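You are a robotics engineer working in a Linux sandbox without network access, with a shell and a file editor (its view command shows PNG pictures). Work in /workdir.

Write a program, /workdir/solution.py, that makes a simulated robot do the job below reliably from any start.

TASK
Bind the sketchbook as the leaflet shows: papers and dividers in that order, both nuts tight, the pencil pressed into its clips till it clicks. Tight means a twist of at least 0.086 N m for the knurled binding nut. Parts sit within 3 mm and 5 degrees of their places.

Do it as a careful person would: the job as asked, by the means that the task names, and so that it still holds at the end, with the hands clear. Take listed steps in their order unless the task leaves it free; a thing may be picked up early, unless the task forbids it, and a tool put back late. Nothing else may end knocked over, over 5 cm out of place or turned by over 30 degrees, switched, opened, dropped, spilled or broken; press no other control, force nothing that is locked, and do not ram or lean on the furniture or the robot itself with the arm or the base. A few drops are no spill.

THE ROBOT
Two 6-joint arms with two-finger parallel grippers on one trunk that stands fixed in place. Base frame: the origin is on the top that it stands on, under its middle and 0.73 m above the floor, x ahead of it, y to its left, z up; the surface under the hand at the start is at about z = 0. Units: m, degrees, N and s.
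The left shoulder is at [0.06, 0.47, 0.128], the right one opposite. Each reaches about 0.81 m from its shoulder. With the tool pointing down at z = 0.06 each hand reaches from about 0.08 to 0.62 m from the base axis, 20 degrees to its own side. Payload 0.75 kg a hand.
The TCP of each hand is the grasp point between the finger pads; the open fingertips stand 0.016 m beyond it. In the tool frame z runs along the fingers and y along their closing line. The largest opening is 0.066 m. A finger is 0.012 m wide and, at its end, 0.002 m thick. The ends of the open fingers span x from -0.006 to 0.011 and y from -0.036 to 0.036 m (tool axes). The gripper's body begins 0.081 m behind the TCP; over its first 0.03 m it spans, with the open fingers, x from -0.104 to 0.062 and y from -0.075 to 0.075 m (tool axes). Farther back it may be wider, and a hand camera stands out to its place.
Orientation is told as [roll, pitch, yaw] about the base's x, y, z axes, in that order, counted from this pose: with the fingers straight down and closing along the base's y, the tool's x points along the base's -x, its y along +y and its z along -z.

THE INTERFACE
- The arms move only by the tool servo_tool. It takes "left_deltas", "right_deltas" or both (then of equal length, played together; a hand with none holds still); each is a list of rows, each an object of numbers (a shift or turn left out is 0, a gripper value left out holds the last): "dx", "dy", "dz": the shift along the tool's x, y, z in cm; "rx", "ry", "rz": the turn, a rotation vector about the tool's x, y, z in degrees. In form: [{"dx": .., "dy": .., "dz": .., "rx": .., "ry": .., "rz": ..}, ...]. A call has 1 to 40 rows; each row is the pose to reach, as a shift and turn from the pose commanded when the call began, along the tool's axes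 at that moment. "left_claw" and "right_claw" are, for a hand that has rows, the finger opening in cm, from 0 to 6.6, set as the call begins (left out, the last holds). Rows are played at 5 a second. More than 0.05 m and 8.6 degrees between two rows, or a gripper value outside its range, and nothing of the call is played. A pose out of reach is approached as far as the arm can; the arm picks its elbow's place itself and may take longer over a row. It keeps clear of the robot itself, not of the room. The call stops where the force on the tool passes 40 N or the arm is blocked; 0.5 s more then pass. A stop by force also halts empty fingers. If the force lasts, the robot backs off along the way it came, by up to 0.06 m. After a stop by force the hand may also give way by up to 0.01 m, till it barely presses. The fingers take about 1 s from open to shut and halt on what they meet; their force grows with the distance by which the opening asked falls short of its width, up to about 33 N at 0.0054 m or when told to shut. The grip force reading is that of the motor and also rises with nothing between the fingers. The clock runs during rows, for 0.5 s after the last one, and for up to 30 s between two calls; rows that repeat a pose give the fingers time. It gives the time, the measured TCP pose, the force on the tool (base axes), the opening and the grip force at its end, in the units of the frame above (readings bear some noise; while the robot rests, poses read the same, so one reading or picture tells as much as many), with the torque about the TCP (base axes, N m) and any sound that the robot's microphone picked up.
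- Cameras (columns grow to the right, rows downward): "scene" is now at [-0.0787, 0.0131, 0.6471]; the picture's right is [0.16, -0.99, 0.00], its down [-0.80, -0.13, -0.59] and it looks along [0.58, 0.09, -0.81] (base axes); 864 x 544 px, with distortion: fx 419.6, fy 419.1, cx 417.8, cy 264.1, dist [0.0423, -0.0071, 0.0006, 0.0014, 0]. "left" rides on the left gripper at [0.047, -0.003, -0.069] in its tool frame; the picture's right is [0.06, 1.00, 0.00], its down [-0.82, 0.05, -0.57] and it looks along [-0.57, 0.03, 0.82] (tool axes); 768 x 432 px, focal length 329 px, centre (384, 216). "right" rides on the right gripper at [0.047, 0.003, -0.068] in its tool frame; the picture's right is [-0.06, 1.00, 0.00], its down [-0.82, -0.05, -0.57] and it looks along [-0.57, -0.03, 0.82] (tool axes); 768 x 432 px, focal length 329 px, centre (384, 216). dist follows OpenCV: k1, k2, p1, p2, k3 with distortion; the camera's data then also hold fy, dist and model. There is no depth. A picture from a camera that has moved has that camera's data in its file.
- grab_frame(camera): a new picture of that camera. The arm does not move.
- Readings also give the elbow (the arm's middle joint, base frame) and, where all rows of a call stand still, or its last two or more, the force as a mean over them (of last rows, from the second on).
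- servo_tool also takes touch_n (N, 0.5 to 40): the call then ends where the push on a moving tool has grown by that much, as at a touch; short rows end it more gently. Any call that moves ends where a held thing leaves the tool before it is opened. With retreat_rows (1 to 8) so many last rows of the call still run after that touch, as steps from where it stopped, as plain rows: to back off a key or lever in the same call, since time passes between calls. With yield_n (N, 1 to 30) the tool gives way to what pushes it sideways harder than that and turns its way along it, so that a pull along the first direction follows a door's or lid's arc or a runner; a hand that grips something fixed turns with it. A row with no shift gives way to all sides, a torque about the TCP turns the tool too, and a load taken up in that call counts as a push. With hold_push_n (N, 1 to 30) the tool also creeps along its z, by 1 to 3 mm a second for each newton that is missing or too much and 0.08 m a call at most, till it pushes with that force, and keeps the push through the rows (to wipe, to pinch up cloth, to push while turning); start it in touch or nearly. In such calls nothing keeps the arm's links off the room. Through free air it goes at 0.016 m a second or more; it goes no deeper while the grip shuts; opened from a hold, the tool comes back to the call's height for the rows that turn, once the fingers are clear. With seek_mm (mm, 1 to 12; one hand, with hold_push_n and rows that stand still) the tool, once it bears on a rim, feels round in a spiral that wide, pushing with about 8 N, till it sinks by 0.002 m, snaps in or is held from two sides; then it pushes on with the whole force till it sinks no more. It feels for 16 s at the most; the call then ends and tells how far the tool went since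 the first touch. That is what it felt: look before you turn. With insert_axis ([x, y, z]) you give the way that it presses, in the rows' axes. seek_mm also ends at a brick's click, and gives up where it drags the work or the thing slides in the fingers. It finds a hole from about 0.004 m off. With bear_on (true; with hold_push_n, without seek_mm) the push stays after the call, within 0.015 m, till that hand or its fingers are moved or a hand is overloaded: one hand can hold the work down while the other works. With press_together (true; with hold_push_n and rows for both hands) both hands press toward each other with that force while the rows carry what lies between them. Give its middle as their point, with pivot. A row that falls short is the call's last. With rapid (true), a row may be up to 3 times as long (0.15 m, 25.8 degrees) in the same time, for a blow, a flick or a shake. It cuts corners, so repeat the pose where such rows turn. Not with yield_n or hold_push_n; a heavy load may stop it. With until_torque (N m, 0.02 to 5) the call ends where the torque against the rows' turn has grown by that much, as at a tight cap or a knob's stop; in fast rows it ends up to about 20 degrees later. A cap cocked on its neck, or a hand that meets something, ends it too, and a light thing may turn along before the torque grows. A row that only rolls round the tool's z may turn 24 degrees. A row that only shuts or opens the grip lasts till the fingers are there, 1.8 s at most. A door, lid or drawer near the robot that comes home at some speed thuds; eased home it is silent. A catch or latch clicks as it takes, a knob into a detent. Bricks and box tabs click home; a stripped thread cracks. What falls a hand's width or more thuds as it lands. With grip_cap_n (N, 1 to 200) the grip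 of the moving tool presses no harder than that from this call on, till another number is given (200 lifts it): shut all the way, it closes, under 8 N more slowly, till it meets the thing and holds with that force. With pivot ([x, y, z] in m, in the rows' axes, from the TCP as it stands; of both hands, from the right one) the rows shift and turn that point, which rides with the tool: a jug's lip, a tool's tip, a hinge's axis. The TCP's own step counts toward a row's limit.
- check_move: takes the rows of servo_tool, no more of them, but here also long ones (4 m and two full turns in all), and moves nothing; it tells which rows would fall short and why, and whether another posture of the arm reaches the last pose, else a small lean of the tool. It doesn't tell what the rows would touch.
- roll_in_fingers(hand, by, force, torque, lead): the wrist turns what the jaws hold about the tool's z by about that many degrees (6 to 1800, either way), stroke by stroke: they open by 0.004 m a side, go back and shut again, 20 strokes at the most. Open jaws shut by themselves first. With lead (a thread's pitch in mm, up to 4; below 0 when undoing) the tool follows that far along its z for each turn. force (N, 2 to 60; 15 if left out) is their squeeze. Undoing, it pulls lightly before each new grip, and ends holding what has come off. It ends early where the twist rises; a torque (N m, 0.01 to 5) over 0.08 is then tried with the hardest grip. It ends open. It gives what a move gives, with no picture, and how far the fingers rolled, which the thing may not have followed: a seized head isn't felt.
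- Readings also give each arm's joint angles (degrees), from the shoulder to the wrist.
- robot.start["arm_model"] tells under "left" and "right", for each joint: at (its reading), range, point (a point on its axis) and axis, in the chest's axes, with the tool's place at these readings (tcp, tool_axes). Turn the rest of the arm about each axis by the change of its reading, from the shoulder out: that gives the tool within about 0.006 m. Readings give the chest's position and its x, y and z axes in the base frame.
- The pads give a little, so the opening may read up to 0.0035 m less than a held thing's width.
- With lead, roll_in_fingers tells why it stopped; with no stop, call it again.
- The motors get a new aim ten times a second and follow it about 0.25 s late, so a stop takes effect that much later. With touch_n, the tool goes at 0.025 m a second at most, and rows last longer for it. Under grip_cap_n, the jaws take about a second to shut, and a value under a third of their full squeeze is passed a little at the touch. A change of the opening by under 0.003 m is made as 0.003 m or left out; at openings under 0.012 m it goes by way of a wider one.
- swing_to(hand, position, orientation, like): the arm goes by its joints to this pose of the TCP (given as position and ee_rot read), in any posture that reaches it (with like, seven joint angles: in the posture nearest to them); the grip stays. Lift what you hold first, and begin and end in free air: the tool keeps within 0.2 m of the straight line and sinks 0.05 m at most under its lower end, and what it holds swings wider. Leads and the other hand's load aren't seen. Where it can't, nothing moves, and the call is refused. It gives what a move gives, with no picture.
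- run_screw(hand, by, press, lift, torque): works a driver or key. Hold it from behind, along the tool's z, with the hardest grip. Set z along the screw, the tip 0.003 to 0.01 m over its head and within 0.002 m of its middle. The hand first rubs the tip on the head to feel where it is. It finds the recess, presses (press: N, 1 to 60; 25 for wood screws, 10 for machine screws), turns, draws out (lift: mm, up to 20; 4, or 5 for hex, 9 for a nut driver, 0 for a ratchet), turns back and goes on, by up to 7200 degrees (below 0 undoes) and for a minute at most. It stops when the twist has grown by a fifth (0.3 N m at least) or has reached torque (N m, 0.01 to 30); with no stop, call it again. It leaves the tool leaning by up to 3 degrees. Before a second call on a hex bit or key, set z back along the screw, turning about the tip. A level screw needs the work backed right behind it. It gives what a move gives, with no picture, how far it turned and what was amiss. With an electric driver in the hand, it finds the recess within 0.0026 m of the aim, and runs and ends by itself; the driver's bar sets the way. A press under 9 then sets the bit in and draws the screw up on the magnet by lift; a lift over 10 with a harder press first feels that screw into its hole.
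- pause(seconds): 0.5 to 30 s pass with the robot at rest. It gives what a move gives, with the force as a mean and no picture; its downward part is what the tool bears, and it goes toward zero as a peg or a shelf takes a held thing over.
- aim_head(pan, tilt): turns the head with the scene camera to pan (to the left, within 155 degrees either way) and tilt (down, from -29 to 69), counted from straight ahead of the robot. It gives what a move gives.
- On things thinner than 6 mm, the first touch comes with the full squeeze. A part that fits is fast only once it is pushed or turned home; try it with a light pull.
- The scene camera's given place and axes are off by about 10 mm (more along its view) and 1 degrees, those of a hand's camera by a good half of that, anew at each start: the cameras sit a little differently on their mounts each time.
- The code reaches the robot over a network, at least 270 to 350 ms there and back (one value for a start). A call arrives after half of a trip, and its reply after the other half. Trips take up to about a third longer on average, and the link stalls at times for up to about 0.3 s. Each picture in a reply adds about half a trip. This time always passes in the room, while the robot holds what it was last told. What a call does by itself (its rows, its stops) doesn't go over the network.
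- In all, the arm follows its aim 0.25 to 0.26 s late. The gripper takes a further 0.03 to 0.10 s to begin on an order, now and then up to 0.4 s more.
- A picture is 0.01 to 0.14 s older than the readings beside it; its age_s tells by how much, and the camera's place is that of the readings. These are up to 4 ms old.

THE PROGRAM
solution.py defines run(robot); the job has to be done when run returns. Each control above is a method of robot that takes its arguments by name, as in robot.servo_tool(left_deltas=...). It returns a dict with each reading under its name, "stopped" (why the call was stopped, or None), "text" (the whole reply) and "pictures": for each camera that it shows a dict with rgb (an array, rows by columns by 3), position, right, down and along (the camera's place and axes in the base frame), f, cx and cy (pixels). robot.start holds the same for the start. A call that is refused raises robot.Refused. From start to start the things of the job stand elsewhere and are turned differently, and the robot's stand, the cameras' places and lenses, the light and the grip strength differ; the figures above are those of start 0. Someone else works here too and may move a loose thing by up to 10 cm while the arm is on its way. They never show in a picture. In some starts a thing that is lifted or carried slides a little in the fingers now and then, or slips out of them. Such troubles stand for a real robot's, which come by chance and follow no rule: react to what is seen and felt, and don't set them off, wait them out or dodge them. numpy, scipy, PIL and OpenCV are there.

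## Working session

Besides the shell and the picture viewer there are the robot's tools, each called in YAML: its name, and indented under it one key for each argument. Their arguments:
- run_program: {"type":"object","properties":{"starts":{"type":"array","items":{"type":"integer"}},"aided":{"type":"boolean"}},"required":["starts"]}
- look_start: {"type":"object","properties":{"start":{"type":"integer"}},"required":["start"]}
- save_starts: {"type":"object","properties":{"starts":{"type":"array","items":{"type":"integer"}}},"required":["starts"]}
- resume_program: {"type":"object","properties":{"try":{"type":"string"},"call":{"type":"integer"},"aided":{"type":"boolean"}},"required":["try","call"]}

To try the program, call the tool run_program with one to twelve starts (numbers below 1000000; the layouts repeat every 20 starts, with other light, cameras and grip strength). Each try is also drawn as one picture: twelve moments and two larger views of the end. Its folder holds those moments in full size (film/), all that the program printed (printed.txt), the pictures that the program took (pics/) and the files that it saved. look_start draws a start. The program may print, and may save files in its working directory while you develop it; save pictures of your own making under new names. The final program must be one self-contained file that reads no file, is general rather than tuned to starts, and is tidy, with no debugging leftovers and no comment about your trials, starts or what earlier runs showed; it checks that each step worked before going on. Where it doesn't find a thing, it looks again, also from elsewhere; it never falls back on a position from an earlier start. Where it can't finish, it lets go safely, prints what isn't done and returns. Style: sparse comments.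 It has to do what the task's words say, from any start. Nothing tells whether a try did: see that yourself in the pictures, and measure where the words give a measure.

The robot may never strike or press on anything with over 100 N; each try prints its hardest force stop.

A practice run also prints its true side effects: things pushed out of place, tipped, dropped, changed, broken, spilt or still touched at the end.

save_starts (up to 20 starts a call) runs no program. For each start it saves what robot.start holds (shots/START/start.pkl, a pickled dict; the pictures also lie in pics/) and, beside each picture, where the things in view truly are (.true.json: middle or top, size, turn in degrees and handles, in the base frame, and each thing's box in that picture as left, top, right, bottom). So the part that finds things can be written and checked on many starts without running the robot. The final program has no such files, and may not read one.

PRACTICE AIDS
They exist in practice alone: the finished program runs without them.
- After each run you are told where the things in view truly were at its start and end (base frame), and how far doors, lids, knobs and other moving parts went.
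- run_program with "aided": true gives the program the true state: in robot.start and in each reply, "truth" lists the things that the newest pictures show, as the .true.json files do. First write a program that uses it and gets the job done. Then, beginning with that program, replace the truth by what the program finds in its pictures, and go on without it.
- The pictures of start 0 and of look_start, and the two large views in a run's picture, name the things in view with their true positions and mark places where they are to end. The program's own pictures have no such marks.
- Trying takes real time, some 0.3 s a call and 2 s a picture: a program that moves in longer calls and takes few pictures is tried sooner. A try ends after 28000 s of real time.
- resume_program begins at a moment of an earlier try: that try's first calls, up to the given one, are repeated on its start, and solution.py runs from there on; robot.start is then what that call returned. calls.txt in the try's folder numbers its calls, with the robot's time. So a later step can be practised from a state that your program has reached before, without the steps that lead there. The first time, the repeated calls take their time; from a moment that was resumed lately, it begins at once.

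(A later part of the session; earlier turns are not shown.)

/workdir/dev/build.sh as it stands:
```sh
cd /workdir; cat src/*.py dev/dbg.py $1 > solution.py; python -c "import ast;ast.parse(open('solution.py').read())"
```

run_program:
  starts: [52,53,54,55,56,57,58,59,33,69,74,79]

```text
start 52: the program ran to its end; ended at 1204 s after 535 calls; force stops 0; side effects: none; picture: runs/044_start52/film.png
truly, at the start (base frame, m): back cover middle [0.342, -0.022, 0.025], turned 148.0 degrees; white paper block middle [0.351, 0.28, 0.03], turned -87.0 degrees; red divider card middle [0.318, -0.321, 0.027], turned -72.0 degrees; brown paper block middle [0.438, 0.285, 0.03], turned -87.0 degrees; yellow divider card middle [0.235, -0.347, 0.027], turned -72.0 degrees; black paper block middle [0.265, 0.276, 0.03], turned -87.0 degrees; front cover middle [0.401, -0.296, 0.033], turned -72.0 degrees; walnut spine strip middle [0.281, -0.203, 0.028], turned 18.0 degrees; knurled binding nut middle [0.183, 0.137, 0.007], turned 34.0 degrees; knurled binding nut middle [0.314, 0.153, 0.025], turned -87.0 degrees; orange pocket pencil middle [0.419, 0.159, 0.029], turned 3.0 degrees; leaflet middle [0.619, -0.01, 0.133], turned -90.0 degrees; paper parts board middle [0.359, 0.251, 0.016], turned -87.0 degrees; cover parts board middle [0.315, -0.292, 0.016], turned -72.0 degrees
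truly, at the end (base frame, m): back cover middle [0.203, 0.021, 0.025], turned -92.0 degrees; white paper block middle [0.203, 0.022, 0.008], turned -92.0 degrees; red divider card middle [0.203, 0.018, 0.013], turned -92.0 degrees; brown paper block middle [0.203, 0.021, 0.018], turned -92.0 degrees; yellow divider card middle [0.203, 0.017, 0.023], turned -92.0 degrees; black paper block middle [0.203, 0.021, 0.028], turned -92.0 degrees; front cover middle [0.203, 0.021, 0.038], turned -92.0 degrees; walnut spine strip middle [0.223, 0.02, 0.038], turned 87.0 degrees; knurled binding nut middle [0.221, -0.035, 0.046], turned -126.0 degrees; knurled binding nut middle [0.225, 0.075, 0.046], turned 170.0 degrees; orange pocket pencil middle [0.188, 0.021, 0.042], turned -93.0 degrees; cover parts board middle [0.315, -0.292, 0.016], turned -72.0 degrees; paper parts board middle [0.359, 0.251, 0.016], turned -87.0 degrees
the left nut took a twist of 0.19 N m
the right nut took a twist of 0.19 N m
the sketchbook is bound

start 53: the program ran to its end; ended at 1554 s after 683 calls; force stops 0; side effects: none; picture: runs/044_start53/film.png
truly, at the start (base frame, m): back cover middle [0.29, 0.049, 0.025], turned -97.0 degrees; white paper block middle [0.305, 0.31, 0.03], turned -95.0 degrees; red divider card middle [0.29, -0.224, 0.027], turned -99.0 degrees; brown paper block middle [0.391, 0.302, 0.03], turned -95.0 degrees; yellow divider card middle [0.204, -0.21, 0.027], turned -99.0 degrees; black paper block middle [0.218, 0.317, 0.03], turned -95.0 degrees; front cover middle [0.376, -0.239, 0.033], turned -99.0 degrees; walnut spine strip middle [0.311, -0.102, 0.028], turned -9.0 degrees; knurled binding nut middle [0.168,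 0.205, 0.025], turned 107.0 degrees; knurled binding nut middle [0.25, 0.189, 0.025], turned -95.0 degrees; orange pocket pencil middle [0.355, 0.18, 0.029], turned -5.0 degrees; paper parts board middle [0.308, 0.28, 0.016], turned -95.0 degrees; cover parts board middle [0.301, -0.196, 0.016], turned -99.0 degrees; leaflet middle [0.569, 0.04, 0.133], turned -90.0 degrees
truly, at the end (base frame, m): back cover middle [0.218, 0.066, 0.025], turned -91.0 degrees; white paper block middle [0.218, 0.066, 0.008], turned -91.0 degrees; red divider card middle [0.218, 0.062, 0.013], turned -91.0 degrees; brown paper block middle [0.219, 0.065, 0.018], turned -91.0 degrees; yellow divider card middle [0.209, -0.211, 0.027], turned -99.0 degrees; black paper block middle [0.219, 0.065, 0.026], turned -91.0 degrees; front cover middle [0.219, 0.065, 0.036], turned -91.0 degrees; walnut spine strip middle [0.238, 0.065, 0.036], turned 89.0 degrees; knurled binding nut middle [0.237, 0.01, 0.044], turned 112.0 degrees; knurled binding nut middle [0.239, 0.12, 0.044], turned 39.0 degrees; orange pocket pencil middle [0.204, 0.065, 0.04], turned -91.0 degrees; paper parts board middle [0.308, 0.28, 0.016], turned -95.0 degrees; cover parts board middle [0.301, -0.196, 0.016], turned -99.0 degrees
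stacking the yellow divider: the right arm was stopped: stopped in row 6 (right hand): the held thing left the tool; the commanded pose is now the measured one
tightening the left nut: the nut does not come tight
the left nut took a twist of 0.17 N m
tightening the right nut: the nut does not come tight
the right nut took a twist of 0.21 N m
the sketchbook is bound

start 54: the program ran to its end; ended at 1335 s after 615 calls; force stops 0; side effects: none; picture: runs/044_start54/film.png
truly, at the start (base frame, m): back cover middle [0.325, 0.061, 0.025], turned 177.0 degrees; white paper block middle [0.351, 0.387, 0.03], turned -90.0 degrees; red divider card middle [0.317, -0.2, 0.027], turned -85.0 degrees; brown paper block middle [0.438, 0.387, 0.03], turned -90.0 degrees; yellow divider card middle [0.23, -0.207, 0.027], turned -85.0 degrees; black paper block middle [0.264, 0.388, 0.03], turned -90.0 degrees; front cover middle [0.404, -0.194, 0.033], turned -85.0 degrees; walnut spine strip middle [0.308, -0.076, 0.028], turned 5.0 degrees; knurled binding nut middle [0.192, 0.228, 0.007], turned -164.0 degrees; knurled binding nut middle [0.509, 0.332, 0.007], turned 78.0 degrees; orange pocket pencil middle [0.412, 0.262, 0.029], turned 0.0 degrees; cover parts board middle [0.321, -0.171, 0.016], turned -85.0 degrees; paper parts board middle [0.357, 0.357, 0.016], turned -90.0 degrees; leaflet middle [0.615, 0.069, 0.133], turned -90.0 degrees
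truly, at the end (base frame, m): back cover middle [0.22, 0.055, 0.025], turned -87.0 degrees; white paper block middle [0.22, 0.056, 0.008], turned -87.0 degrees; red divider card middle [0.221, 0.051, 0.013], turned -87.0 degrees; brown paper block middle [0.22, 0.056, 0.018], turned -87.0 degrees; yellow divider card middle [0.221, 0.052, 0.023], turned -87.0 degrees; black paper block middle [0.221, 0.056, 0.028], turned -87.0 degrees; front cover middle [0.221, 0.055, 0.038], turned -87.0 degrees; walnut spine strip middle [0.239, 0.057, 0.038], turned 93.0 degrees; knurled binding nut middle [0.237, 0.111, 0.046], turned 104.0 degrees; knurled binding nut middle [0.243, 0.001, 0.046], turned -59.0 degrees; orange pocket pencil middle [0.206, 0.055, 0.042], turned -87.0 degrees; paper parts board middle [0.357, 0.357, 0.016], turned -90.0 degrees; cover parts board middle [0.321, -0.171, 0.016], turned -85.0 degrees
stacking the black block: the black block does not lie flat on the stack
the left nut took a twist of 0.23 N m
the right nut took a twist of 0.17 N m
the sketchbook is bound

start 55: the program ran to its end; ended at 1375 s after 632 calls; force stops 0; side effects: none; picture: runs/044_start55/film.png
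truly, at the start (base frame, m): back cover middle [0.311, 0.02, 0.025], turned -65.0 degrees; white paper block middle [0.332, 0.297, 0.03], turned -95.0 degrees; red divider card middle [0.327, -0.242, 0.027], turned -93.0 degrees; brown paper block middle [0.419, 0.29, 0.03], turned -95.0 degrees; yellow divider card middle [0.24, -0.237, 0.027], turned -93.0 degrees; black paper block middle [0.245, 0.304, 0.03], turned -95.0 degrees; front cover middle [0.414, -0.247, 0.033], turned -93.0 degrees; walnut spine strip middle [0.335, -0.118, 0.028], turned -3.0 degrees; knurled binding nut middle [0.223, 0.181, 0.025], turned -95.0 degrees; knurled binding nut middle [0.402, 0.106, 0.007], turned -139.0 degrees; orange pocket pencil middle [0.383, 0.168, 0.029], turned -5.0 degrees; cover parts board middle [0.335, -0.213, 0.016], turned -93.0 degrees; paper parts board middle [0.336, 0.267, 0.016], turned -95.0 degrees; leaflet middle [0.605, 0.059, 0.133], turned -87.0 degrees
truly, at the end (base frame, m): back cover middle [0.258, 0.028, 0.025], turned -92.0 degrees; white paper block middle [0.257, 0.027, 0.008], turned -92.0 degrees; red divider card middle [0.257, 0.023, 0.013], turned -91.0 degrees; brown paper block middle [0.258, 0.028, 0.018], turned -91.0 degrees; yellow divider card middle [0.257, 0.024, 0.023], turned -91.0 degrees; black paper block middle [0.258, 0.028, 0.028], turned -91.0 degrees; front cover middle [0.258, 0.028, 0.038], turned -91.0 degrees; walnut spine strip middle [0.277, 0.027, 0.038], turned 88.0 degrees; knurled binding nut middle [0.279, 0.082, 0.046], turned 176.0 degrees; knurled binding nut middle [0.276, -0.028, 0.046], turned -81.0 degrees; orange pocket pencil middle [0.243, 0.028, 0.042], turned -92.0 degrees;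 paper parts board middle [0.336, 0.267, 0.016], turned -95.0 degrees; cover parts board middle [0.335, -0.213, 0.016], turned -93.0 degrees
the left nut took a twist of 0.20 N m
the right nut took a twist of 0.17 N m
the sketchbook is bound

start 56: the program ran to its end; ended at 1380 s after 619 calls; force stops 0; side effects: none; picture: runs/044_start56/film.png
truly, at the start (base frame, m): back cover middle [0.317, -0.005, 0.025], turned -49.0 degrees; white paper block middle [0.31, 0.292, 0.03], turned -68.0 degrees; red divider card middle [0.34, -0.268, 0.027], turned -83.0 degrees; brown paper block middle [0.391, 0.325, 0.03], turned -68.0 degrees; yellow divider card middle [0.253, -0.279, 0.027], turned -83.0 degrees; black paper block middle [0.23, 0.259, 0.03], turned -68.0 degrees; front cover middle [0.426, -0.259, 0.033], turned -83.0 degrees; walnut spine strip middle [0.326, -0.145, 0.028], turned 7.0 degrees; knurled binding nut middle [0.224, 0.132, 0.007], turned 80.0 degrees; knurled binding nut middle [0.317, 0.16, 0.025], turned -68.0 degrees; orange pocket pencil middle [0.414, 0.2, 0.029], turned 22.0 degrees; paper parts board middle [0.327, 0.266, 0.016], turned -68.0 degrees; leaflet middle [0.619, -0.01, 0.133], turned -90.0 degrees; cover parts board middle [0.342, -0.239, 0.016], turned -83.0 degrees
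truly, at the end (base frame, m): back cover middle [0.203, 0.019, 0.025], turned -90.0 degrees; white paper block middle [0.204, 0.019, 0.008], turned -90.0 degrees; red divider card middle [0.204, 0.015, 0.013], turned -90.0 degrees; brown paper block middle [0.204, 0.019, 0.018], turned -90.0 degrees; yellow divider card middle [0.204, 0.015, 0.023], turned -90.0 degrees; black paper block middle [0.204, 0.019, 0.028], turned -90.0 degrees; front cover middle [0.204, 0.019, 0.038], turned -90.0 degrees; walnut spine strip middle [0.223, 0.019, 0.038], turned 90.0 degrees; knurled binding nut middle [0.223, 0.074, 0.046], turned -99.0 degrees; knurled binding nut middle [0.223, -0.036, 0.046], turned 31.0 degrees; orange pocket pencil middle [0.189, 0.019, 0.042], turned -90.0 degrees; paper parts board middle [0.327, 0.267, 0.016], turned -68.0 degrees; cover parts board middle [0.342, -0.239, 0.016], turned -83.0 degrees
stacking the white block: the left arm was stopped: stopped in row 6 (left hand): the held thing left the tool; the commanded pose is now the measured one
stacking the brown block: the left arm was stopped: stopped in row 11 (left hand): the held thing left the tool; the commanded pose is now the measured one
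the left nut took a twist of 0.29 N m
the right nut took a twist of 0.22 N m
the sketchbook is bound

start 57: the program ran to its end; ended at 1320 s after 622 calls; force stops 0; side effects: none; picture: runs/044_start57/film.png
truly, at the start (base frame, m): back cover middle [0.337, 0.077, 0.025], turned -14.0 degrees; white paper block middle [0.351, 0.358, 0.03], turned -93.0 degrees; red divider card middle [0.299, -0.205, 0.027], turned -87.0 degrees; brown paper block middle [0.438, 0.353, 0.03], turned -93.0 degrees; yellow divider card middle [0.212, -0.21, 0.027], turned -87.0 degrees; black paper block middle [0.264, 0.364, 0.03], turned -93.0 degrees; front cover middle [0.386, -0.201, 0.033], turned -87.0 degrees; walnut spine strip middle [0.294, -0.081, 0.028], turned 3.0 degrees; knurled binding nut middle [0.154, 0.232, 0.007], turned 129.0 degrees; knurled binding nut middle [0.299, 0.236, 0.025], turned -93.0 degrees; orange pocket pencil middle [0.404, 0.23, 0.029], turned -3.0 degrees; cover parts board middle [0.304, -0.176, 0.016], turned -87.0 degrees; paper parts board middle [0.355, 0.328, 0.016], turned -93.0 degrees; leaflet middle [0.619, 0.09, 0.133], turned -90.0 degrees
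truly, at the end (base frame, m): back cover middle [0.219, 0.07, 0.025], turned -88.0 degrees; white paper block middle [0.218, 0.07, 0.008], turned -88.0 degrees; red divider card middle [0.219, 0.066, 0.013], turned -88.0 degrees; brown paper block middle [0.219, 0.07, 0.018], turned -88.0 degrees; yellow divider card middle [0.219, 0.066, 0.023], turned -88.0 degrees; black paper block middle [0.219, 0.07, 0.028], turned -88.0 degrees; front cover middle [0.219, 0.07, 0.038], turned -88.0 degrees; walnut spine strip middle [0.238, 0.07, 0.038], turned 92.0 degrees; knurled binding nut middle [0.236, 0.125, 0.046], turned 24.0 degrees; knurled binding nut middle [0.24, 0.016, 0.046], turned 99.0 degrees; orange pocket pencil middle [0.204, 0.069, 0.042], turned -88.0 degrees; paper parts board middle [0.355, 0.328, 0.016], turned -93.0 degrees; cover parts board middle [0.304, -0.176, 0.016], turned -87.0 degrees
laying out the back cover: the left arm was stopped: stopped in row 19 (left hand): the held thing left the tool; the commanded pose is now the measured one
stacking the red divider: the right arm was stopped: stopped in row 5 (right hand): the held thing left the tool; the commanded pose is now the measured one
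the left nut took a twist of 0.20 N m
the right nut took a twist of 0.21 N m
the sketchbook is bound

start 58: the program ran to its end; ended at 1350 s after 604 calls; force stops 0; side effects: none; picture: runs/044_start58/film.png
truly, at the start (base frame, m): back cover middle [0.286, 0.023, 0.025], turned 136.0 degrees; white paper block middle [0.311, 0.353, 0.03], turned -93.0 degrees; red divider card middle [0.266, -0.265, 0.027], turned -86.0 degrees; brown paper block middle [0.398, 0.349, 0.03], turned -93.0 degrees; yellow divider card middle [0.179, -0.27, 0.027], turned -86.0 degrees; black paper block middle [0.225, 0.358, 0.03], turned -93.0 degrees; front cover middle [0.353, -0.26, 0.033], turned -86.0 degrees; walnut spine strip middle [0.259, -0.141, 0.028], turned 4.0 degrees; knurled binding nut middle [0.146, 0.186, 0.007], turned 160.0 degrees; knurled binding nut middle [0.469, 0.366, 0.007], turned -67.0 degrees; orange pocket pencil middle [0.366, 0.225, 0.029], turned -3.0 degrees; cover parts board middle [0.27, -0.235, 0.016], turned -86.0 degrees; leaflet middle [0.569, 0.04, 0.133], turned -90.0 degrees; paper parts board middle [0.316, 0.323, 0.016], turned -93.0 degrees
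truly, at the end (base frame, m): back cover middle [0.224, 0.027, 0.025], turned -91.0 degrees; white paper block middle [0.224, 0.027, 0.008], turned -91.0 degrees; red divider card middle [0.225, 0.023, 0.013], turned -91.0 degrees; brown paper block middle [0.224, 0.027, 0.018], turned -91.0 degrees; yellow divider card middle [0.224, 0.023, 0.023], turned -91.0 degrees; black paper block middle [0.224, 0.027, 0.028], turned -91.0 degrees; front cover middle [0.224, 0.027, 0.038], turned -91.0 degrees; walnut spine strip middle [0.244, 0.027, 0.038], turned 89.0 degrees; knurled binding nut middle [0.245, 0.082, 0.046], turned 75.0 degrees; knurled binding nut middle [0.243, -0.028, 0.046], turned 127.0 degrees; orange pocket pencil middle [0.209, 0.027, 0.042], turned -91.0 degrees; paper parts board middle [0.315, 0.323, 0.016], turned -93.0 degrees; cover parts board middle [0.27, -0.235, 0.016], turned -86.0 degrees
laying out the back cover: the left arm was stopped: stopped in row 12 (left hand): the held thing left the tool; the commanded pose is now the measured one
stacking the black block: the left arm was stopped: stopped in row 9 (left hand): the held thing left the tool; the commanded pose is now the measured one
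the left nut took a twist of 0.17 N m
the right nut took a twist of 0.21 N m
the sketchbook is bound

start 59: the program ran to its end; ended at 1544 s after 695 calls; force stops 0; side effects: none; picture: runs/044_start59/film.png
truly, at the start (base frame, m): back cover middle [0.259, -0.005, 0.025], turned -45.0 degrees; white paper block middle [0.303, 0.284, 0.03], turned -87.0 degrees; red divider card middle [0.284, -0.288, 0.027], turned -86.0 degrees; brown paper block middle [0.39, 0.289, 0.03], turned -87.0 degrees; yellow divider card middle [0.197, -0.294, 0.027], turned -86.0 degrees; black paper block middle [0.216, 0.279, 0.03], turned -87.0 degrees; front cover middle [0.371, -0.283, 0.033], turned -86.0 degrees; walnut spine strip middle [0.276, -0.164, 0.028], turned 4.0 degrees; knurled binding nut middle [0.105, 0.128, 0.007], turned -121.0 degrees; knurled binding nut middle [0.44, 0.133, 0.009], turned -151.0 degrees; orange pocket pencil middle [0.371, 0.163, 0.029], turned 3.0 degrees; leaflet middle [0.569, -0.01, 0.133], turned -90.0 degrees; paper parts board middle [0.311, 0.254, 0.016], turned -87.0 degrees; cover parts board middle [0.288, -0.259, 0.016], turned -86.0 degrees
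truly, at the end (base frame, m): back cover middle [0.226, 0.04, 0.025], turned -95.0 degrees; white paper block middle [0.227, 0.039, 0.008], turned -94.0 degrees; red divider card middle [0.226, 0.035, 0.013], turned -95.0 degrees; brown paper block middle [0.226, 0.04, 0.018], turned -95.0 degrees; yellow divider card middle [0.226, 0.036, 0.023], turned -94.0 degrees; black paper block middle [0.226, 0.04, 0.028], turned -94.0 degrees; front cover middle [0.227, 0.04, 0.038], turned -94.0 degrees; walnut spine strip middle [0.246, 0.039, 0.038], turned 86.0 degrees; knurled binding nut middle [0.25, 0.093, 0.046], turned 172.0 degrees; knurled binding nut middle [0.241, -0.017, 0.046], turned 177.0 degrees; orange pocket pencil middle [0.212, 0.041, 0.042], turned -94.0 degrees; cover parts board middle [0.288, -0.259, 0.016], turned -86.0 degrees; paper parts board middle [0.307, 0.26, 0.016], turned -86.0 degrees
the left nut took a twist of 0.16 N m
tightening the right nut: the nut does not come tight
the right nut took a twist of 0.15 N m
the sketchbook is bound

start 33: the program ran to its end; ended at 1202 s after 556 calls; force stops 0; side effects: none; picture: runs/044_start33/film.png
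truly, at the start (base frame, m): back cover middle [0.29, 0.049, 0.025], turned -97.0 degrees; white paper block middle [0.305, 0.31, 0.03], turned -95.0 degrees; red divider card middle [0.29, -0.224, 0.027], turned -99.0 degrees; brown paper block middle [0.391, 0.303, 0.03], turned -95.0 degrees; yellow divider card middle [0.204, -0.21, 0.027], turned -99.0 degrees; black paper block middle [0.218, 0.318, 0.03], turned -95.0 degrees; front cover middle [0.376, -0.239, 0.033], turned -99.0 degrees; walnut spine strip middle [0.311, -0.102, 0.028], turned -9.0 degrees; knurled binding nut middle [0.168, 0.205, 0.025], turned 107.0 degrees; knurled binding nut middle [0.25, 0.189, 0.025], turned -95.0 degrees; orange pocket pencil middle [0.354, 0.18, 0.029], turned -5.0 degrees; paper parts board middle [0.308, 0.28, 0.016], turned -95.0 degrees; cover parts board middle [0.301, -0.196, 0.016], turned -99.0 degrees; leaflet middle [0.569, 0.04, 0.133], turned -90.0 degrees
truly, at the end (base frame, m): back cover middle [0.219, 0.064, 0.025], turned -94.0 degrees; white paper block middle [0.219, 0.064, 0.008], turned -94.0 degrees; red divider card middle [0.219, 0.06, 0.013], turned -94.0 degrees; brown paper block middle [0.219, 0.064, 0.018], turned -94.0 degrees; yellow divider card middle [0.218, 0.06, 0.023], turned -94.0 degrees; black paper block middle [0.219, 0.065, 0.028], turned -94.0 degrees; front cover middle [0.219, 0.064, 0.038], turned -94.0 degrees; walnut spine strip middle [0.238, 0.063, 0.038], turned 87.0 degrees; knurled binding nut middle [0.235, 0.008, 0.046], turned -37.0 degrees; knurled binding nut middle [0.242, 0.118, 0.046], turned -161.0 degrees; orange pocket pencil middle [0.204, 0.065, 0.042], turned -94.0 degrees; paper parts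 board middle [0.308, 0.28, 0.016], turned -95.0 degrees; cover parts board middle [0.301, -0.196, 0.016], turned -99.0 degrees
the left nut took a twist of 0.18 N m
the right nut took a twist of 0.14 N m
the sketchbook is bound

start 69: the program ran to its end; ended at 1348 s after 635 calls; force stops 0; side effects: none; picture: runs/044_start69/film.png
truly, at the start (base frame, m): back cover middle [0.281, 0.041, 0.025], turned -79.0 degrees; white paper block middle [0.312, 0.334, 0.03], turned -89.0 degrees; red divider card middle [0.272, -0.239, 0.027], turned -84.0 degrees; brown paper block middle [0.399, 0.336, 0.03], turned -89.0 degrees; yellow divider card middle [0.186, -0.247, 0.027], turned -84.0 degrees; black paper block middle [0.225, 0.332, 0.03], turned -89.0 degrees; front cover middle [0.359, -0.231, 0.033], turned -84.0 degrees; walnut spine strip middle [0.261, -0.115, 0.028], turned 6.0 degrees; knurled binding nut middle [0.134, 0.185, 0.007], turned -110.0 degrees; knurled binding nut middle [0.257, 0.185, 0.025], turned -158.0 degrees; orange pocket pencil middle [0.376, 0.211, 0.029], turned 1.0 degrees; leaflet middle [0.569, 0.04, 0.133], turned -90.0 degrees; cover parts board middle [0.275, -0.209, 0.016], turned -84.0 degrees; paper parts board middle [0.319, 0.304, 0.016], turned -89.0 degrees
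truly, at the end (base frame, m): back cover middle [0.215, 0.032, 0.025], turned -96.0 degrees; white paper block middle [0.215, 0.032, 0.008], turned -96.0 degrees; red divider card middle [0.214, 0.028, 0.013], turned -96.0 degrees; brown paper block middle [0.215, 0.032, 0.018], turned -96.0 degrees; yellow divider card middle [0.215, 0.028, 0.023], turned -96.0 degrees; black paper block middle [0.215, 0.033, 0.028], turned -96.0 degrees; front cover middle [0.215, 0.032, 0.038], turned -96.0 degrees; walnut spine strip middle [0.234, 0.031, 0.038], turned 84.0 degrees; knurled binding nut middle [0.24, 0.085, 0.046], turned 172.0 degrees; knurled binding nut middle [0.228, -0.025, 0.046], turned -11.0 degrees; orange pocket pencil middle [0.2, 0.034, 0.042], turned -96.0 degrees; paper parts board middle [0.319, 0.304, 0.016], turned -89.0 degrees; cover parts board middle [0.275, -0.21, 0.016], turned -84.0 degrees
laying out the back cover: the left arm was stopped: stopped in row 7 (left hand): the held thing left the tool; the commanded pose is now the measured one
stacking the white block: the posts are not where they were
the left nut took a twist of 0.25 N m
the right nut took a twist of 0.21 N m
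the sketchbook is bound

start 74: the program ran to its end; ended at 1302 s after 591 calls; force stops 0; side effects: none; picture: runs/044_start74/film.png
truly, at the start (base frame, m): back cover middle [0.325, 0.061, 0.025], turned 177.0 degrees; white paper block middle [0.351, 0.387, 0.03], turned -90.0 degrees; red divider card middle [0.317, -0.2, 0.027], turned -85.0 degrees; brown paper block middle [0.438, 0.387, 0.03], turned -90.0 degrees; yellow divider card middle [0.23, -0.207, 0.027], turned -85.0 degrees; black paper block middle [0.264, 0.388, 0.03], turned -90.0 degrees; front cover middle [0.404, -0.194, 0.033], turned -85.0 degrees; walnut spine strip middle [0.308, -0.076, 0.028], turned 5.0 degrees; knurled binding nut middle [0.192, 0.228, 0.007], turned -164.0 degrees; knurled binding nut middle [0.509, 0.332, 0.007], turned 78.0 degrees; orange pocket pencil middle [0.412, 0.262, 0.029], turned 0.0 degrees; cover parts board middle [0.321, -0.171, 0.016], turned -85.0 degrees; paper parts board middle [0.357, 0.357, 0.016], turned -90.0 degrees; leaflet middle [0.615, 0.069, 0.133], turned -90.0 degrees
truly, at the end (base frame, m): back cover middle [0.227, 0.07, 0.025], turned -94.0 degrees; white paper block middle [0.227, 0.07, 0.008], turned -94.0 degrees; red divider card middle [0.227, 0.066, 0.013], turned -94.0 degrees; brown paper block middle [0.227, 0.07, 0.018], turned -93.0 degrees; yellow divider card middle [0.227, 0.066, 0.023], turned -94.0 degrees; black paper block middle [0.228, 0.07, 0.028], turned -94.0 degrees; front cover middle [0.227, 0.07, 0.038], turned -93.0 degrees; walnut spine strip middle [0.247, 0.068, 0.038], turned 86.0 degrees; knurled binding nut middle [0.25, 0.124, 0.046], turned 58.0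 degrees; knurled binding nut middle [0.243, 0.014, 0.046], turned -13.0 degrees; orange pocket pencil middle [0.212, 0.071, 0.042], turned -94.0 degrees; paper parts board middle [0.357, 0.357, 0.016], turned -90.0 degrees; cover parts board middle [0.321, -0.171, 0.016], turned -85.0 degrees
fitting the left nut: the nut is not where it was
the left nut took a twist of 0.15 N m
the right nut took a twist of 0.20 N m
the sketchbook is bound

start 79: the program ran to its end; ended at 1614 s after 729 calls; force stops 0; side effects: none; picture: runs/044_start79/film.png
truly, at the start (base frame, m): back cover middle [0.259, -0.005, 0.025], turned -45.0 degrees; white paper block middle [0.303, 0.284, 0.03], turned -87.0 degrees; red divider card middle [0.284, -0.288, 0.027], turned -86.0 degrees; brown paper block middle [0.39, 0.289, 0.03], turned -87.0 degrees; yellow divider card middle [0.197, -0.294, 0.027], turned -86.0 degrees; black paper block middle [0.216, 0.279, 0.03], turned -87.0 degrees; front cover middle [0.371, -0.283, 0.033], turned -86.0 degrees; walnut spine strip middle [0.276, -0.164, 0.028], turned 4.0 degrees; knurled binding nut middle [0.105, 0.128, 0.007], turned -121.0 degrees; knurled binding nut middle [0.44, 0.133, 0.009], turned -151.0 degrees; orange pocket pencil middle [0.371, 0.163, 0.029], turned 3.0 degrees; cover parts board middle [0.288, -0.259, 0.016], turned -86.0 degrees; leaflet middle [0.569, -0.01, 0.133], turned -90.0 degrees; paper parts board middle [0.311, 0.254, 0.016], turned -87.0 degrees
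truly, at the end (base frame, m): back cover middle [0.227, 0.014, 0.025], turned -92.0 degrees; white paper block middle [0.227, 0.015, 0.008], turned -92.0 degrees; red divider card middle [0.227, 0.01, 0.013], turned -92.0 degrees; brown paper block middle [0.227, 0.014, 0.018], turned -92.0 degrees; yellow divider card middle [0.227, 0.01, 0.023], turned -92.0 degrees; black paper block middle [0.227, 0.014, 0.028], turned -92.0 degrees; front cover middle [0.227, 0.014, 0.038], turned -92.0 degrees; walnut spine strip middle [0.246, 0.014, 0.038], turned 88.0 degrees; knurled binding nut middle [0.248, 0.068, 0.046], turned -169.0 degrees; knurled binding nut middle [0.245, -0.042, 0.046], turned -153.0 degrees; orange pocket pencil middle [0.212, 0.014, 0.042], turned -92.0 degrees; cover parts board middle [0.288, -0.259, 0.016], turned -86.0 degrees; paper parts board middle [0.309, 0.256, 0.016], turned -87.0 degrees
the left nut took a twist of 0.16 N m
tightening the right nut: the nut does not come tight
the right nut took a twist of 0.14 N m
the sketchbook is bound
```

```bash
cd /workdir; sed -n '/MARK stacking the brown/,/MARK stacking the yellow/p' runs/044_start53/log.txt | cut -c1-200; echo;  sed -n '/MARK stacking the yellow/,/MARK stacking the black/p' runs/044_start54/log.txt | cut -c1-200; echo; sed -n '/MARK laying/,/MARK stacking the white/p' runs/044_start69/log.txt | cut -c1-200; for s in 52 53 54 55 56 57 58 59 33 69 74 79; do echo -n "$s: "; grep -E " net |MARK tight|HEARD|come tight" runs/044_start$s/log.txt | awk '{if($4=="net")printf "%s ",$5; else if($4=="HEARD") printf "(%s) ",$5; else if($4=="PRINT") printf "X "; else printf "| "}'; tail -1 runs/044_start$s/log.txt | awk '{print $5,$10}'; done; grep -h " lies " runs/04[34]*/log.txt | awk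 '{print $5,$6,$7,$NF}' | sort -n | head -12 | tr '\n' '|'
```

```text
 286  4.0m #32 MARK stacking the brown block call 142
 286  4.0m #32 spot yellow divider 0.76 [210.0 -207.5 28.0] -100.00
 294  4.1m #32 yellow divider 0.93 1.00 [-6.21 -2.82 2.03 -0.21 -0.07 0.40] 28.03
 297  4.2m #33 yellow divider 0.96 1.00 [-0.00 0.43 -2.03 0.21 0.07 -0.01] 26.00
 305  4.2m #34 at [0.17 -0.58 -0.24 -0.32 -0.03 -0.05]
 307  4.3m #34   seized yellow divider 55.50 5.10
 312  4.3m #34 STOP stopped in row 6 (right hand): the held thing left the tool; the commanded pose is now the measured one
 312  4.3m #34 PRINT stacking the yellow divider: the right arm was stopped: stopped in row 6 (right hand): the held thing left the tool; the commanded pose is now the measured one
 335  4.6m #34   lies 0.97 [0.82 0.10] [0.81 0.01 -1.02 0.81 0.14 -0.65] 0.78
 335  4.6m #35 MARK stacking the yellow divider call 166

 321  4.4m #37 MARK stacking the yellow divider call 155
 321  4.5m #37 spot black block 0.60 [257.5 385.0 34.0] -88.00
 329  4.5m #37 black block 0.73 0.84 [4.93 0.32 0.00 0.00 0.00 -2.42] 26.00
 332  4.6m #38 black block 0.66 0.97 [0.42 -0.26 0.00 0.00 0.00 0.09] 26.00
 340  4.6m #39 at [-0.91 -0.46 0.01 0.09 0.31 0.28]
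 342  4.7m #39   seized black block 55.30 17.90
 348  4.8m #39   held 0.98 [0.03 0.69 -1.44 -0.21 0.00 0.47]
 348  4.8m #40   posts [0.84 0.83] 0.87 [0.55 0.42 0.26 -0.30 -0.30 -0.70]
 355  4.9m #41   lined [0.54 0.27 4.76 0.53 0.51 6.19]
 357  4.9m #41   held 0.94 [-0.00 -0.01 0.02 -0.11 0.00 -0.00]
 357  4.9m #42   seen [-0.59 0.03 -4.14 -0.59 0.29 -4.79]
 360  5.2m #42   lowered [2.00 0.88 -17.6 1.99 0.89 -16.5]
 368  5.3m #42   lies 0.74 [0.00 0.96] [-15.4 1.56 12.5 -15.4 2.07 13.0] 0.00
 368  5.3m #43 PRINT stacking the black block: the black block does not lie flat on the stack
 382  5.5m #43   lies 0.76 [0.99 0.85] [-2.74 1.75 12.4 -2.74 2.40 12.8] 0.07
 401  6.0m #44   lies 0.72 [0.99 0.91] [-1.89 1.29 0.98 -1.89 1.97 0.96] 0.53
 401  6.0m #45 MARK stacking the black block call 200

 153  1.8m #17 MARK laying out the back cover call 74
 153  1.8m #17 spot white block 0.79 [325.0 327.5 34.0] -88.00
 161  1.9m #17 white block 0.91 1.00 [-4.83 18.2 0.00 0.00 0.00 -0.58] 26.00
 164  1.9m #18 white block 0.80 1.00 [-0.64 -1.11 0.00 0.00 0.00 -0.02] 26.00
 174  2.0m #19 at [-0.72 0.28 0.68 -0.05 -0.28 0.04]
 176  2.0m #19   seized white block 55.20 18.10
 182  2.1m #19   held 1.00 [0.25 0.48 2.54 0.12 4.85 0.42]
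 182  2.1m #20   posts [0.00 0.00] 0.24 [-13.5 -5.87 -0.01 0.00 0.00 -0.08]
 182  2.1m #21 PRINT stacking the white block: the posts are not where they were
 206  2.4m #21   lies 0.20 [0.00 0.00] [-0.13 -41.7 -0.05 -2.59 -18.6 -0.63] 0.00
 213  2.5m #22 leaflet 478.00
 213  2.5m #23 spot white block 0.80 [327.5 327.5 34.0] -88.00
 223  2.6m #24 book 0.87 0.92 [-16.3 -47.4 -1.20 -0.14 0.47 0.44] [-0.27 -0.16 0.32 -4.19 -1.70 -4.07]
 223  2.6m #24 SQUARE [-16.3 -47.4 0.00 0.00 0.00 0.50]
 226  2.6m #25 book 0.92 0.83 [2.38 0.58 0.32 -0.41 -0.03 0.16] [-0.27 -0.16 0.32 -4.19 -1.70 -4.07]
 240  2.8m #25   seized back cover 55.20 17.70
 253  2.9m #26 book 0.89 0.86 [-0.25 0.33 0.65 0.27 -0.25 -0.05] [-0.27 -0.16 0.32 -4.19 -1.70 -4.07]
 260  3.0m #26 leaflet 478.00
 260  3.0m #27 spot white block 0.80 [327.5 327.5 34.0] -88.00
 268  3.1m #27 white block 0.93 1.00 [-5.75 18.2 0.00 0.00 0.00 -0.83] 26.00
 270  3.1m #28 white block 0.81 1.00 [-0.48 -1.28 0.00 0.00 0.00 -0.13] 26.00
 281  3.2m #29 at [-0.33 0.06 0.22 -0.01 0.11 0.08]
 282  3.3m #29   seized white block 55.20 17.20
 289  3.4m #29   held 1.00 [-0.81 0.32 -0.10 -0.20 0.70 0.19]
 289  3.4m #30   posts [0.92 0.86] 0.78 [0.84 -1.39 0.50 -0.21 0.24 -0.29]
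 309  3.7m #31   lined [1.85 0.33 5.32 1.84 0.72 6.36]
 311  3.7m #31   held 1.00 [0.01 -0.01 0.06 -0.02 0.14 0.01]
 311  3.7m #32   seen [1.17 0.14 0.88 1.17 0.52 0.54]
 315  3.8m #32   held 1.00 [-0.03 0.00 -0.20 -0.15 -0.33 0.01]
 315  3.8m #33   seen [1.13 -0.36 -3.62 1.13 0.35 -3.84]
 320  3.9m #33   lowered [-1.43 0.76 -44.0 -1.43 0.84 -44.6]
 328  4.0m #33   lies 0.96 [1.00 0.94] [-1.92 4.28 1.75 -1.93 3.55 1.20] 0.65
 328  4.0m #34 MARK stacking the white block call 162
52: 0.14 0.10 0.19 0.16 | 0.02 0.14 0.19 0.17 | (snap) 14:26:16 15:13:46
53: 0.06 0.00 -0.04 0.08 0.08 0.08 0.13 0.04 0.05 0.03 0.02 0.06 0.03 0.10 X 0.04 0.15 0.17 | 0.01 0.04 0.01 0.06 0.02 0.04 0.03 0.06 0.03 0.03 -0.00 -0.01 -0.01 0.04 X 0.06 0.09 0.10 0.12 0.12 0.15 0.21 | (snap) 14:26:41 15:51:20
54: 0.02 0.18 0.23 0.23 | -0.00 0.04 0.13 0.17 0.16 | (snap) 14:26:26 15:13:05
55: 0.10 0.20 0.18 | 0.04 0.05 0.06 0.14 0.15 0.08 0.15 0.11 0.17 | (snap) 14:26:14 15:20:11
56: 0.08 0.20 0.22 0.29 | 0.06 0.12 0.12 0.13 0.16 0.22 | (snap) 14:26:26 15:26:12
57: 0.07 0.20 0.10 0.15 0.10 0.05 0.10 0.13 | 0.10 0.04 0.15 0.21 | (snap) 14:26:40 15:13:09
58: 0.11 0.14 0.10 0.17 0.15 0.13 | 0.09 0.08 0.14 0.08 0.15 0.21 | (snap) 14:26:41 15:17:37
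59: 0.04 0.11 0.11 0.06 0.03 0.11 0.12 0.05 0.16 0.15 | 0.02 0.07 0.06 0.10 0.03 0.03 -0.01 -0.01 -0.01 0.03 0.04 0.04 0.09 0.08 X 0.15 0.15 0.06 0.05 0.04 0.05 0.10 0.07 0.08 0.09 | (snap) 14:26:15 16:09:19
33: 0.11 0.17 0.18 | 0.08 0.10 0.11 0.14 0.09 0.09 0.08 0.10 | (snap) 14:26:15 15:16:02
69: 0.12 0.20 0.25 | 0.02 0.12 0.11 0.20 0.21 | (snap) 14:26:25 15:13:22
74: 0.09 0.11 0.15 0.11 0.08 0.06 0.07 0.10 0.11 | 0.03 0.14 0.20 0.12 0.15 | (snap) 14:26:27 15:20:03
79: 0.06 0.16 0.10 0.13 0.10 0.11 0.11 | 0.07 0.06 0.13 0.06 0.08 0.07 0.08 0.12 0.12 0.14 0.08 0.04 0.11 0.08 X 0.05 0.07 0.07 0.10 | (snap) 14:26:40 15:48:59
0.20 [0.00 0.00] 0.00|0.57 [0.99 0.99] 0.28|0.65 [0.00 0.00] 0.22|0.65 [0.00 0.00] 0.66|0.72 [0.99 0.91] 0.53|0.74 [0.00 0.96] 0.00|0.76 [0.99 0.85] 0.07|0.78 [0.00 0.00] 0.53|0.79 [0.84 0.41] 0.51|0.86 [0.75 0.94] 0.68|0.86 [0.80 0.99] 0.75|0.86 [0.91 0.81] 0.72|
```

```bash
cd /workdir && for s in 59 79; do sed -n '/MARK tightening the left/,/MARK tightening the right/p' runs/044_start$s/log.txt | cut -c1-150 | awk '/nut on/{n=$8" "$9" "$10} /off \[/{o=$5" "$6" "$7} /spun/{sp=$5" open "$6" at "$7" "$8" "$9} / net /{print $3,"nut",n,"off",o,"| spun",sp,"net",$5,"idle",$6} /holder|book |PRINT/{print}'; echo; done; grep -h "seized nut" runs/044_start{59,79,33,74,56,69}/log.txt | awk '{printf "%s ",$7}'
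```

```text
1152 50.8m #123 book 0.71 0.82 [-1.71 6.03 -0.25 -0.06 -0.13 1.33] [-0.06 -0.02 0.20 1.85 -2.62 1.46]
1166 50.9m #123   holder [-0.38 0.62 -0.13 -0.06 -0.06 -0.14]
#125 nut [238.5 -24.9 48.3] off [1.25 1.02 1.89] | spun 0.12 open 19.50 at [239.9 -25.7 59.3] net 0.02 idle 0.10
#126 nut [239.8 -24.6 48.3] off [1.37 0.18 -0.22] | spun 0.16 open 19.60 at [240.0 -25.6 59.8] net 0.07 idle 0.08
#127 nut [240.1 -24.8 47.9] off [1.73 -0.01 -0.42] | spun 0.16 open 19.50 at [240.8 -25.4 58.5] net 0.06 idle 0.10
#128 nut [240.8 -24.4 47.9] off [1.61 0.14 0.77] | spun 0.20 open 19.60 at [241.4 -25.4 59.0] net 0.10 idle 0.10
#129 nut [241.1 -25.0 47.8] off [0.88 -0.43 0.67] | spun 0.13 open 19.50 at [240.3 -24.6 59.2] net 0.03 idle 0.09
#130 nut [240.7 -25.4 48.0] off [1.60 -1.81 0.08] | spun 0.12 open 19.60 at [240.9 -26.1 59.8] net 0.03 idle 0.13
#131 nut [241.2 -25.6 47.7] off [1.91 -0.86 -0.51] | spun 0.09 open 19.50 at [241.2 -25.1 59.6] net -0.01 idle 0.10
#132 nut [241.5 -25.5 47.9] off [1.57 -0.85 -0.90] | spun 0.08 open 19.60 at [240.8 -24.6 59.4] net -0.01 idle 0.05
#133 nut [241.1 -25.3 48.2] off [1.40 -2.03 -0.07] | spun 0.09 open 19.50 at [241.1 -25.1 59.5] net -0.01 idle 0.07
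#134 nut [241.5 -25.2 48.0] off [1.94 -1.81 -0.17] | spun 0.13 open 19.50 at [241.3 -24.4 59.0] net 0.03 idle 0.11
#135 nut [241.8 -25.3 48.1] off [2.46 -1.47 0.04] | spun 0.14 open 19.60 at [241.2 -25.0 59.4] net 0.04 idle 0.09
#136 nut [241.9 -25.6 47.7] off [2.30 -1.67 0.27] | spun 0.13 open 19.60 at [240.6 -25.3 60.1] net 0.04 idle 0.08
#137 nut [241.3 -25.6 47.9] off [2.20 -1.18 -0.82] | spun 0.18 open 19.60 at [240.6 -24.3 58.9] net 0.09 idle 0.10
#138 nut [241.4 -25.5 47.8] off [2.19 -2.31 0.41] | spun 0.17 open 19.60 at [241.1 -25.5 59.2] net 0.08 idle 0.06
1294 81.8m #138 PRINT tightening the right nut: the nut does not come tight
1327 82.5m #139 book 0.73 0.83 [4.01 -0.86 -0.32 0.08 -0.32 -0.52] [-0.06 -0.02 0.20 1.85 -2.62 1.46]
1341 82.7m #139   holder [0.22 -0.96 0.01 -0.18 -0.11 -0.11]
#141 nut [241.9 -25.1 47.7] off [1.11 2.17 1.48] | spun 0.22 open 19.50 at [243.1 -25.0 58.4] net 0.15 idle 0.07
#142 nut [243.1 -24.6 47.8] off [1.40 -0.28 0.75] | spun 0.22 open 19.60 at [243.8 -24.5 61.3] net 0.15 idle 0.07
#143 nut [244.1 -24.3 48.0] off [1.13 -0.59 -2.25] | spun 0.13 open 19.60 at [244.8 -25.3 58.0] net 0.06 idle 0.08
#144 nut [244.7 -24.4 47.5] off [0.35 0.59 1.25] | spun 0.12 open 19.60 at [245.7 -25.0 58.7] net 0.05 idle 0.10
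#145 nut [245.1 -24.2 47.6] off [0.90 -0.65 0.25] | spun 0.12 open 19.60 at [245.2 -25.0 59.7] net 0.04 idle 0.07
#146 nut [244.7 -24.4 47.9] off [0.14 -0.78 -0.84] | spun 0.12 open 19.50 at [245.6 -25.0 60.1] net 0.05 idle 0.06
#147 nut [244.7 -24.5 47.6] off [-0.23 -0.02 -1.06] | spun 0.17 open 19.50 at [245.6 -25.7 61.1] net 0.10 idle 0.09
#148 nut [244.8 -24.5 47.7] off [0.64 0.58 -1.67] | spun 0.14 open 19.30 at [247.0 -25.4 58.3] net 0.07 idle 0.04
#149 nut [245.3 -24.2 47.7] off [-0.27 0.57 1.01] | spun 0.15 open 19.60 at [246.5 -25.6 58.8] net 0.08 idle 0.08
#150 nut [245.2 -24.3 47.7] off [0.01 0.46 0.52] | spun 0.17 open 19.60 at [246.0 -26.2 59.8] net 0.09 idle 0.09
1422 100.9m #150 PRINT the right nut took a twist of 0.15 N m

1238 43.4m #127 book 0.71 0.77 [0.66 3.24 -0.65 -0.28 -0.17 0.57] [-0.09 0.17 -0.10 1.83 -2.54 1.29]
1252 43.6m #127   holder [2.23 -1.13 1.40 -0.29 -0.08 0.15]
#129 nut [247.6 -49.9 48.0] off [-1.70 1.28 2.36] | spun 0.14 open 19.70 at [249.8 -51.5 62.5] net 0.07 idle 0.08
#130 nut [249.5 -49.9 47.9] off [1.90 0.78 -3.37] | spun 0.14 open 19.80 at [250.7 -51.0 60.2] net 0.06 idle 0.08
#131 nut [249.8 -50.1 47.8] off [0.80 0.40 -1.07] | spun 0.21 open 19.50 at [249.7 -50.9 61.1] net 0.13 idle 0.08
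#132 nut [249.9 -50.1 47.8] off [1.25 -0.40 -1.97] | spun 0.14 open 19.70 at [249.9 -50.8 59.0] net 0.06 idle 0.09
#133 nut [249.9 -50.2 47.8] off [1.85 -0.13 0.11] | spun 0.16 open 19.70 at [249.7 -49.5 59.3] net 0.08 idle 0.05
#134 nut [250.1 -50.1 47.7] off [3.09 -1.90 0.41] | spun 0.15 open 19.80 at [249.1 -50.5 59.9] net 0.07 idle 0.11
#135 nut [249.4 -50.3 47.7] off [2.69 -0.47 -0.81] | spun 0.16 open 19.80 at [249.8 -51.3 59.3] net 0.08 idle 0.07
#136 nut [250.0 -50.3 48.2] off [1.53 -0.18 -0.71] | spun 0.20 open 19.70 at [250.2 -50.2 60.3] net 0.12 idle 0.07
#137 nut [249.4 -50.0 48.2] off [1.68 -0.77 -1.12] | spun 0.19 open 19.80 at [249.6 -51.3 59.4] net 0.12 idle 0.01
#138 nut [250.2 -51.1 47.6] off [2.01 -0.85 -0.73] | spun 0.22 open 19.80 at [249.8 -52.4 58.0] net 0.14 idle 0.09
#139 nut [249.9 -51.2 48.1] off [1.71 -0.07 1.06] | spun 0.16 open 19.80 at [249.4 -52.0 58.5] net 0.08 idle 0.02
#140 nut [249.7 -51.4 47.7] off [2.69 -0.05 0.65] | spun 0.11 open 19.80 at [250.4 -51.3 59.7] net 0.04 idle 0.02
#141 nut [250.2 -51.0 47.8] off [2.00 -0.76 -0.65] | spun 0.18 open 19.80 at [249.2 -51.2 59.7] net 0.11 idle 0.09
#142 nut [249.4 -51.4 47.7] off [2.46 -0.73 -0.76] | spun 0.15 open 19.80 at [249.3 -51.6 60.1] net 0.08 idle 0.06
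1391 72.1m #142 PRINT tightening the right nut: the nut does not come tight
1424 72.8m #143 book 0.71 0.78 [-1.64 -2.45 -1.11 -0.28 0.06 -1.06] [-0.09 0.17 -0.10 1.83 -2.54 1.29]
1438 72.9m #143   holder [1.14 0.28 0.61 -0.11 -0.07 0.10]
#145 nut [249.2 -51.3 47.6] off [-0.21 0.81 0.10] | spun 0.16 open 19.80 at [249.3 -53.0 59.5] net 0.05 idle 0.11
#146 nut [249.3 -51.5 47.8] off [1.71 0.81 -0.31] | spun 0.16 open 19.80 at [249.7 -52.0 58.4] net 0.07 idle 0.08
#147 nut [249.4 -51.5 47.7] off [1.55 -0.60 0.59] | spun 0.17 open 19.70 at [248.0 -49.6 60.0] net 0.07 idle 0.10
#148 nut [248.9 -51.9 48.3] off [2.83 -2.90 -0.90] | spun 0.18 open 19.80 at [248.9 -52.1 59.6] net 0.10 idle 0.05
1490 79.9m #148 PRINT the right nut took a twist of 0.14 N m

28.50 27.40 27.60 22.10 21.70 21.50 21.00 20.70 33.50 32.80 32.50 32.90 33.00 33.20 32.90 
```

```bash
cd /workdir && ls dev; cat dev/res.py; grep -l "knurl" runs/*/log.txt | tr '\n' ' '; echo; for f in runs/04[34]*/log.txt; do echo -n "$(basename $(dirname $f)) grip $(grep -h 'seized nut' $f | tail -1 | awk '{print $7}') "; awk '/MARK running the right/{on=1} on&&/spun/{t[n++]=$5} on&&/ net /{i+=$6;m++} /MARK tight/{s=0;c=0;for(k=(side?3:1);k<n;k++){s+=t[k];c++}; printf "| n=%d raw %.2f idle %.2f net %.2f ",n,s/(c?c:1),i/m,s/(c?c:1)-i/m; n=0;i=0;m=0;side=1}' $f; echo; done | sort -k3 -n
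```

```text
a1.py
a2.py
a3.py
arm1.py
base0.py
build.sh
col.py
dbg.py
e1.py
e2.py
e3.py
e4.py
e5.py
e6.py
ed.py
fing.py
k1.py
k2.py
k3.py
k4.py
kin0.py
last.sh
lib.py
mont.py
mounts.pkl
res.py
show.py
show2.py
src_040
src_042
src_043
src_044
t1.py
t10.py
t11.py
t12.py
t13.py
t14.py
t15.py
t16.py
t17.py
t18.py
t19.py
t2.py
t20.py
t21.py
t22.py
t23.py
t24.py
t3.py
t4.py
t5.py
t6.py
t7.py
t8.py
t9.py
tot.py
tp.py
tp2.py
tp3.py
tr.py
tr2.py
x1.py
x2.py
x3.py
x4.py
x5.py
x6.py
x7.py
x8.py
x9.py
import pickle,sys,glob,base64,os
run=glob.glob('/workdir/runs/'+sys.argv[1]+'*')[0]; m=pickle.load(open(run+'/marks.pkl','rb'))[sys.argv[2]]
os.system('sh /workdir/dev/build.sh '+sys.argv[3])
open('/workdir/solution.py','a').write('\nRESUME=%r\n'%base64.b64encode(pickle.dumps(m)))
print(os.path.basename(run),'call',m['call'])
runs/013_start1/log.txt runs/013_start10/log.txt runs/013_start14/log.txt runs/013_start18/log.txt runs/013_start19/log.txt runs/013_start5/log.txt runs/013_start7/log.txt runs/013_start8/log.txt runs/026_start2/log.txt runs/027_start2/log.txt runs/029_start1/log.txt runs/034_start1/log.txt runs/036_start1/log.txt runs/037_start1/log.txt runs/038_start1/log.txt 
044_start33 grip 20.70 | n=3 raw 0.24 idle 0.07 net 0.17 | n=8 raw 0.17 idle 0.08 net 0.09 
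044_start79 grip 21.50 | n=7 raw 0.19 idle 0.08 net 0.11 | n=18 raw 0.17 idle 0.07 net 0.10 
043_start40 grip 26.80 | n=7 raw 0.21 idle 0.07 net 0.15 | n=8 raw 0.19 idle 0.08 net 0.10 
044_start59 grip 27.60 | n=10 raw 0.19 idle 0.08 net 0.11 | n=24 raw 0.14 idle 0.08 net 0.06 
043_start48 grip 28.00 | n=9 raw 0.15 idle 0.06 net 0.08 | n=9 raw 0.18 idle 0.08 net 0.09 
043_start47 grip 28.30 | n=4 raw 0.23 idle 0.09 net 0.14 | n=8 raw 0.23 idle 0.10 net 0.13 
044_start57 grip 29.10 | n=8 raw 0.19 idle 0.08 net 0.12 | n=4 raw 0.28 idle 0.07 net 0.21 
043_start45 grip 29.90 | n=4 raw 0.24 idle 0.06 net 0.18 | n=5 raw 0.23 idle 0.07 net 0.16 
043_start51 grip 29.90 | n=5 raw 0.22 idle 0.06 net 0.15 | n=7 raw 0.22 idle 0.08 net 0.14 
043_start41 grip 31.00 | n=5 raw 0.24 idle 0.09 net 0.15 | n=8 raw 0.19 idle 0.09 net 0.10 
043_start44 grip 31.10 | n=3 raw 0.28 idle 0.06 net 0.22 | n=7 raw 0.24 idle 0.08 net 0.16 
043_start42 grip 32.10 | n=5 raw 0.23 idle 0.08 net 0.15 | n=5 raw 0.23 idle 0.04 net 0.19 
044_start74 grip 32.50 | n=9 raw 0.19 idle 0.07 net 0.12 | n=5 raw 0.21 idle 0.07 net 0.14 
044_start52 grip 32.70 | n=4 raw 0.26 idle 0.11 net 0.14 | n=4 raw 0.23 idle 0.06 net 0.17 
044_start69 grip 32.90 | n=3 raw 0.29 idle 0.07 net 0.22 | n=5 raw 0.28 idle 0.08 net 0.20 
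044_start56 grip 33.00 | n=4 raw 0.30 idle 0.07 net 0.23 | n=6 raw 0.24 idle 0.07 net 0.17 
043_start43 grip 33.10 | n=3 raw 0.25 idle 0.06 net 0.19 | n=11 raw 0.19 idle 0.10 net 0.09 
043_start49 grip 33.10 | n=5 raw 0.24 idle 0.07 net 0.17 | n=8 raw 0.21 idle 0.08 net 0.13 
044_start54 grip 33.10 | n=4 raw 0.29 idle 0.08 net 0.22 | n=5 raw 0.24 idle 0.09 net 0.16 
043_start50 grip 33.20 | n=4 raw 0.23 idle 0.09 net 0.13 | n=9 raw 0.19 idle 0.08 net 0.11 
044_start53 grip 33.20 | n=17 raw 0.12 idle 0.06 net 0.06 | n=21 raw 0.14 idle 0.08 net 0.06 
044_start58 grip 33.30 | n=6 raw 0.20 idle 0.06 net 0.14 | n=6 raw 0.22 idle 0.06 net 0.16 
043_start46 grip 33.40 | n=6 raw 0.19 idle 0.08 net 0.11 | n=4 raw 0.26 idle 0.06 net 0.20 
044_start55 grip 33.40 | n=3 raw 0.26 idle 0.06 net 0.19 | n=9 raw 0.22 idle 0.09 net 0.13 
```

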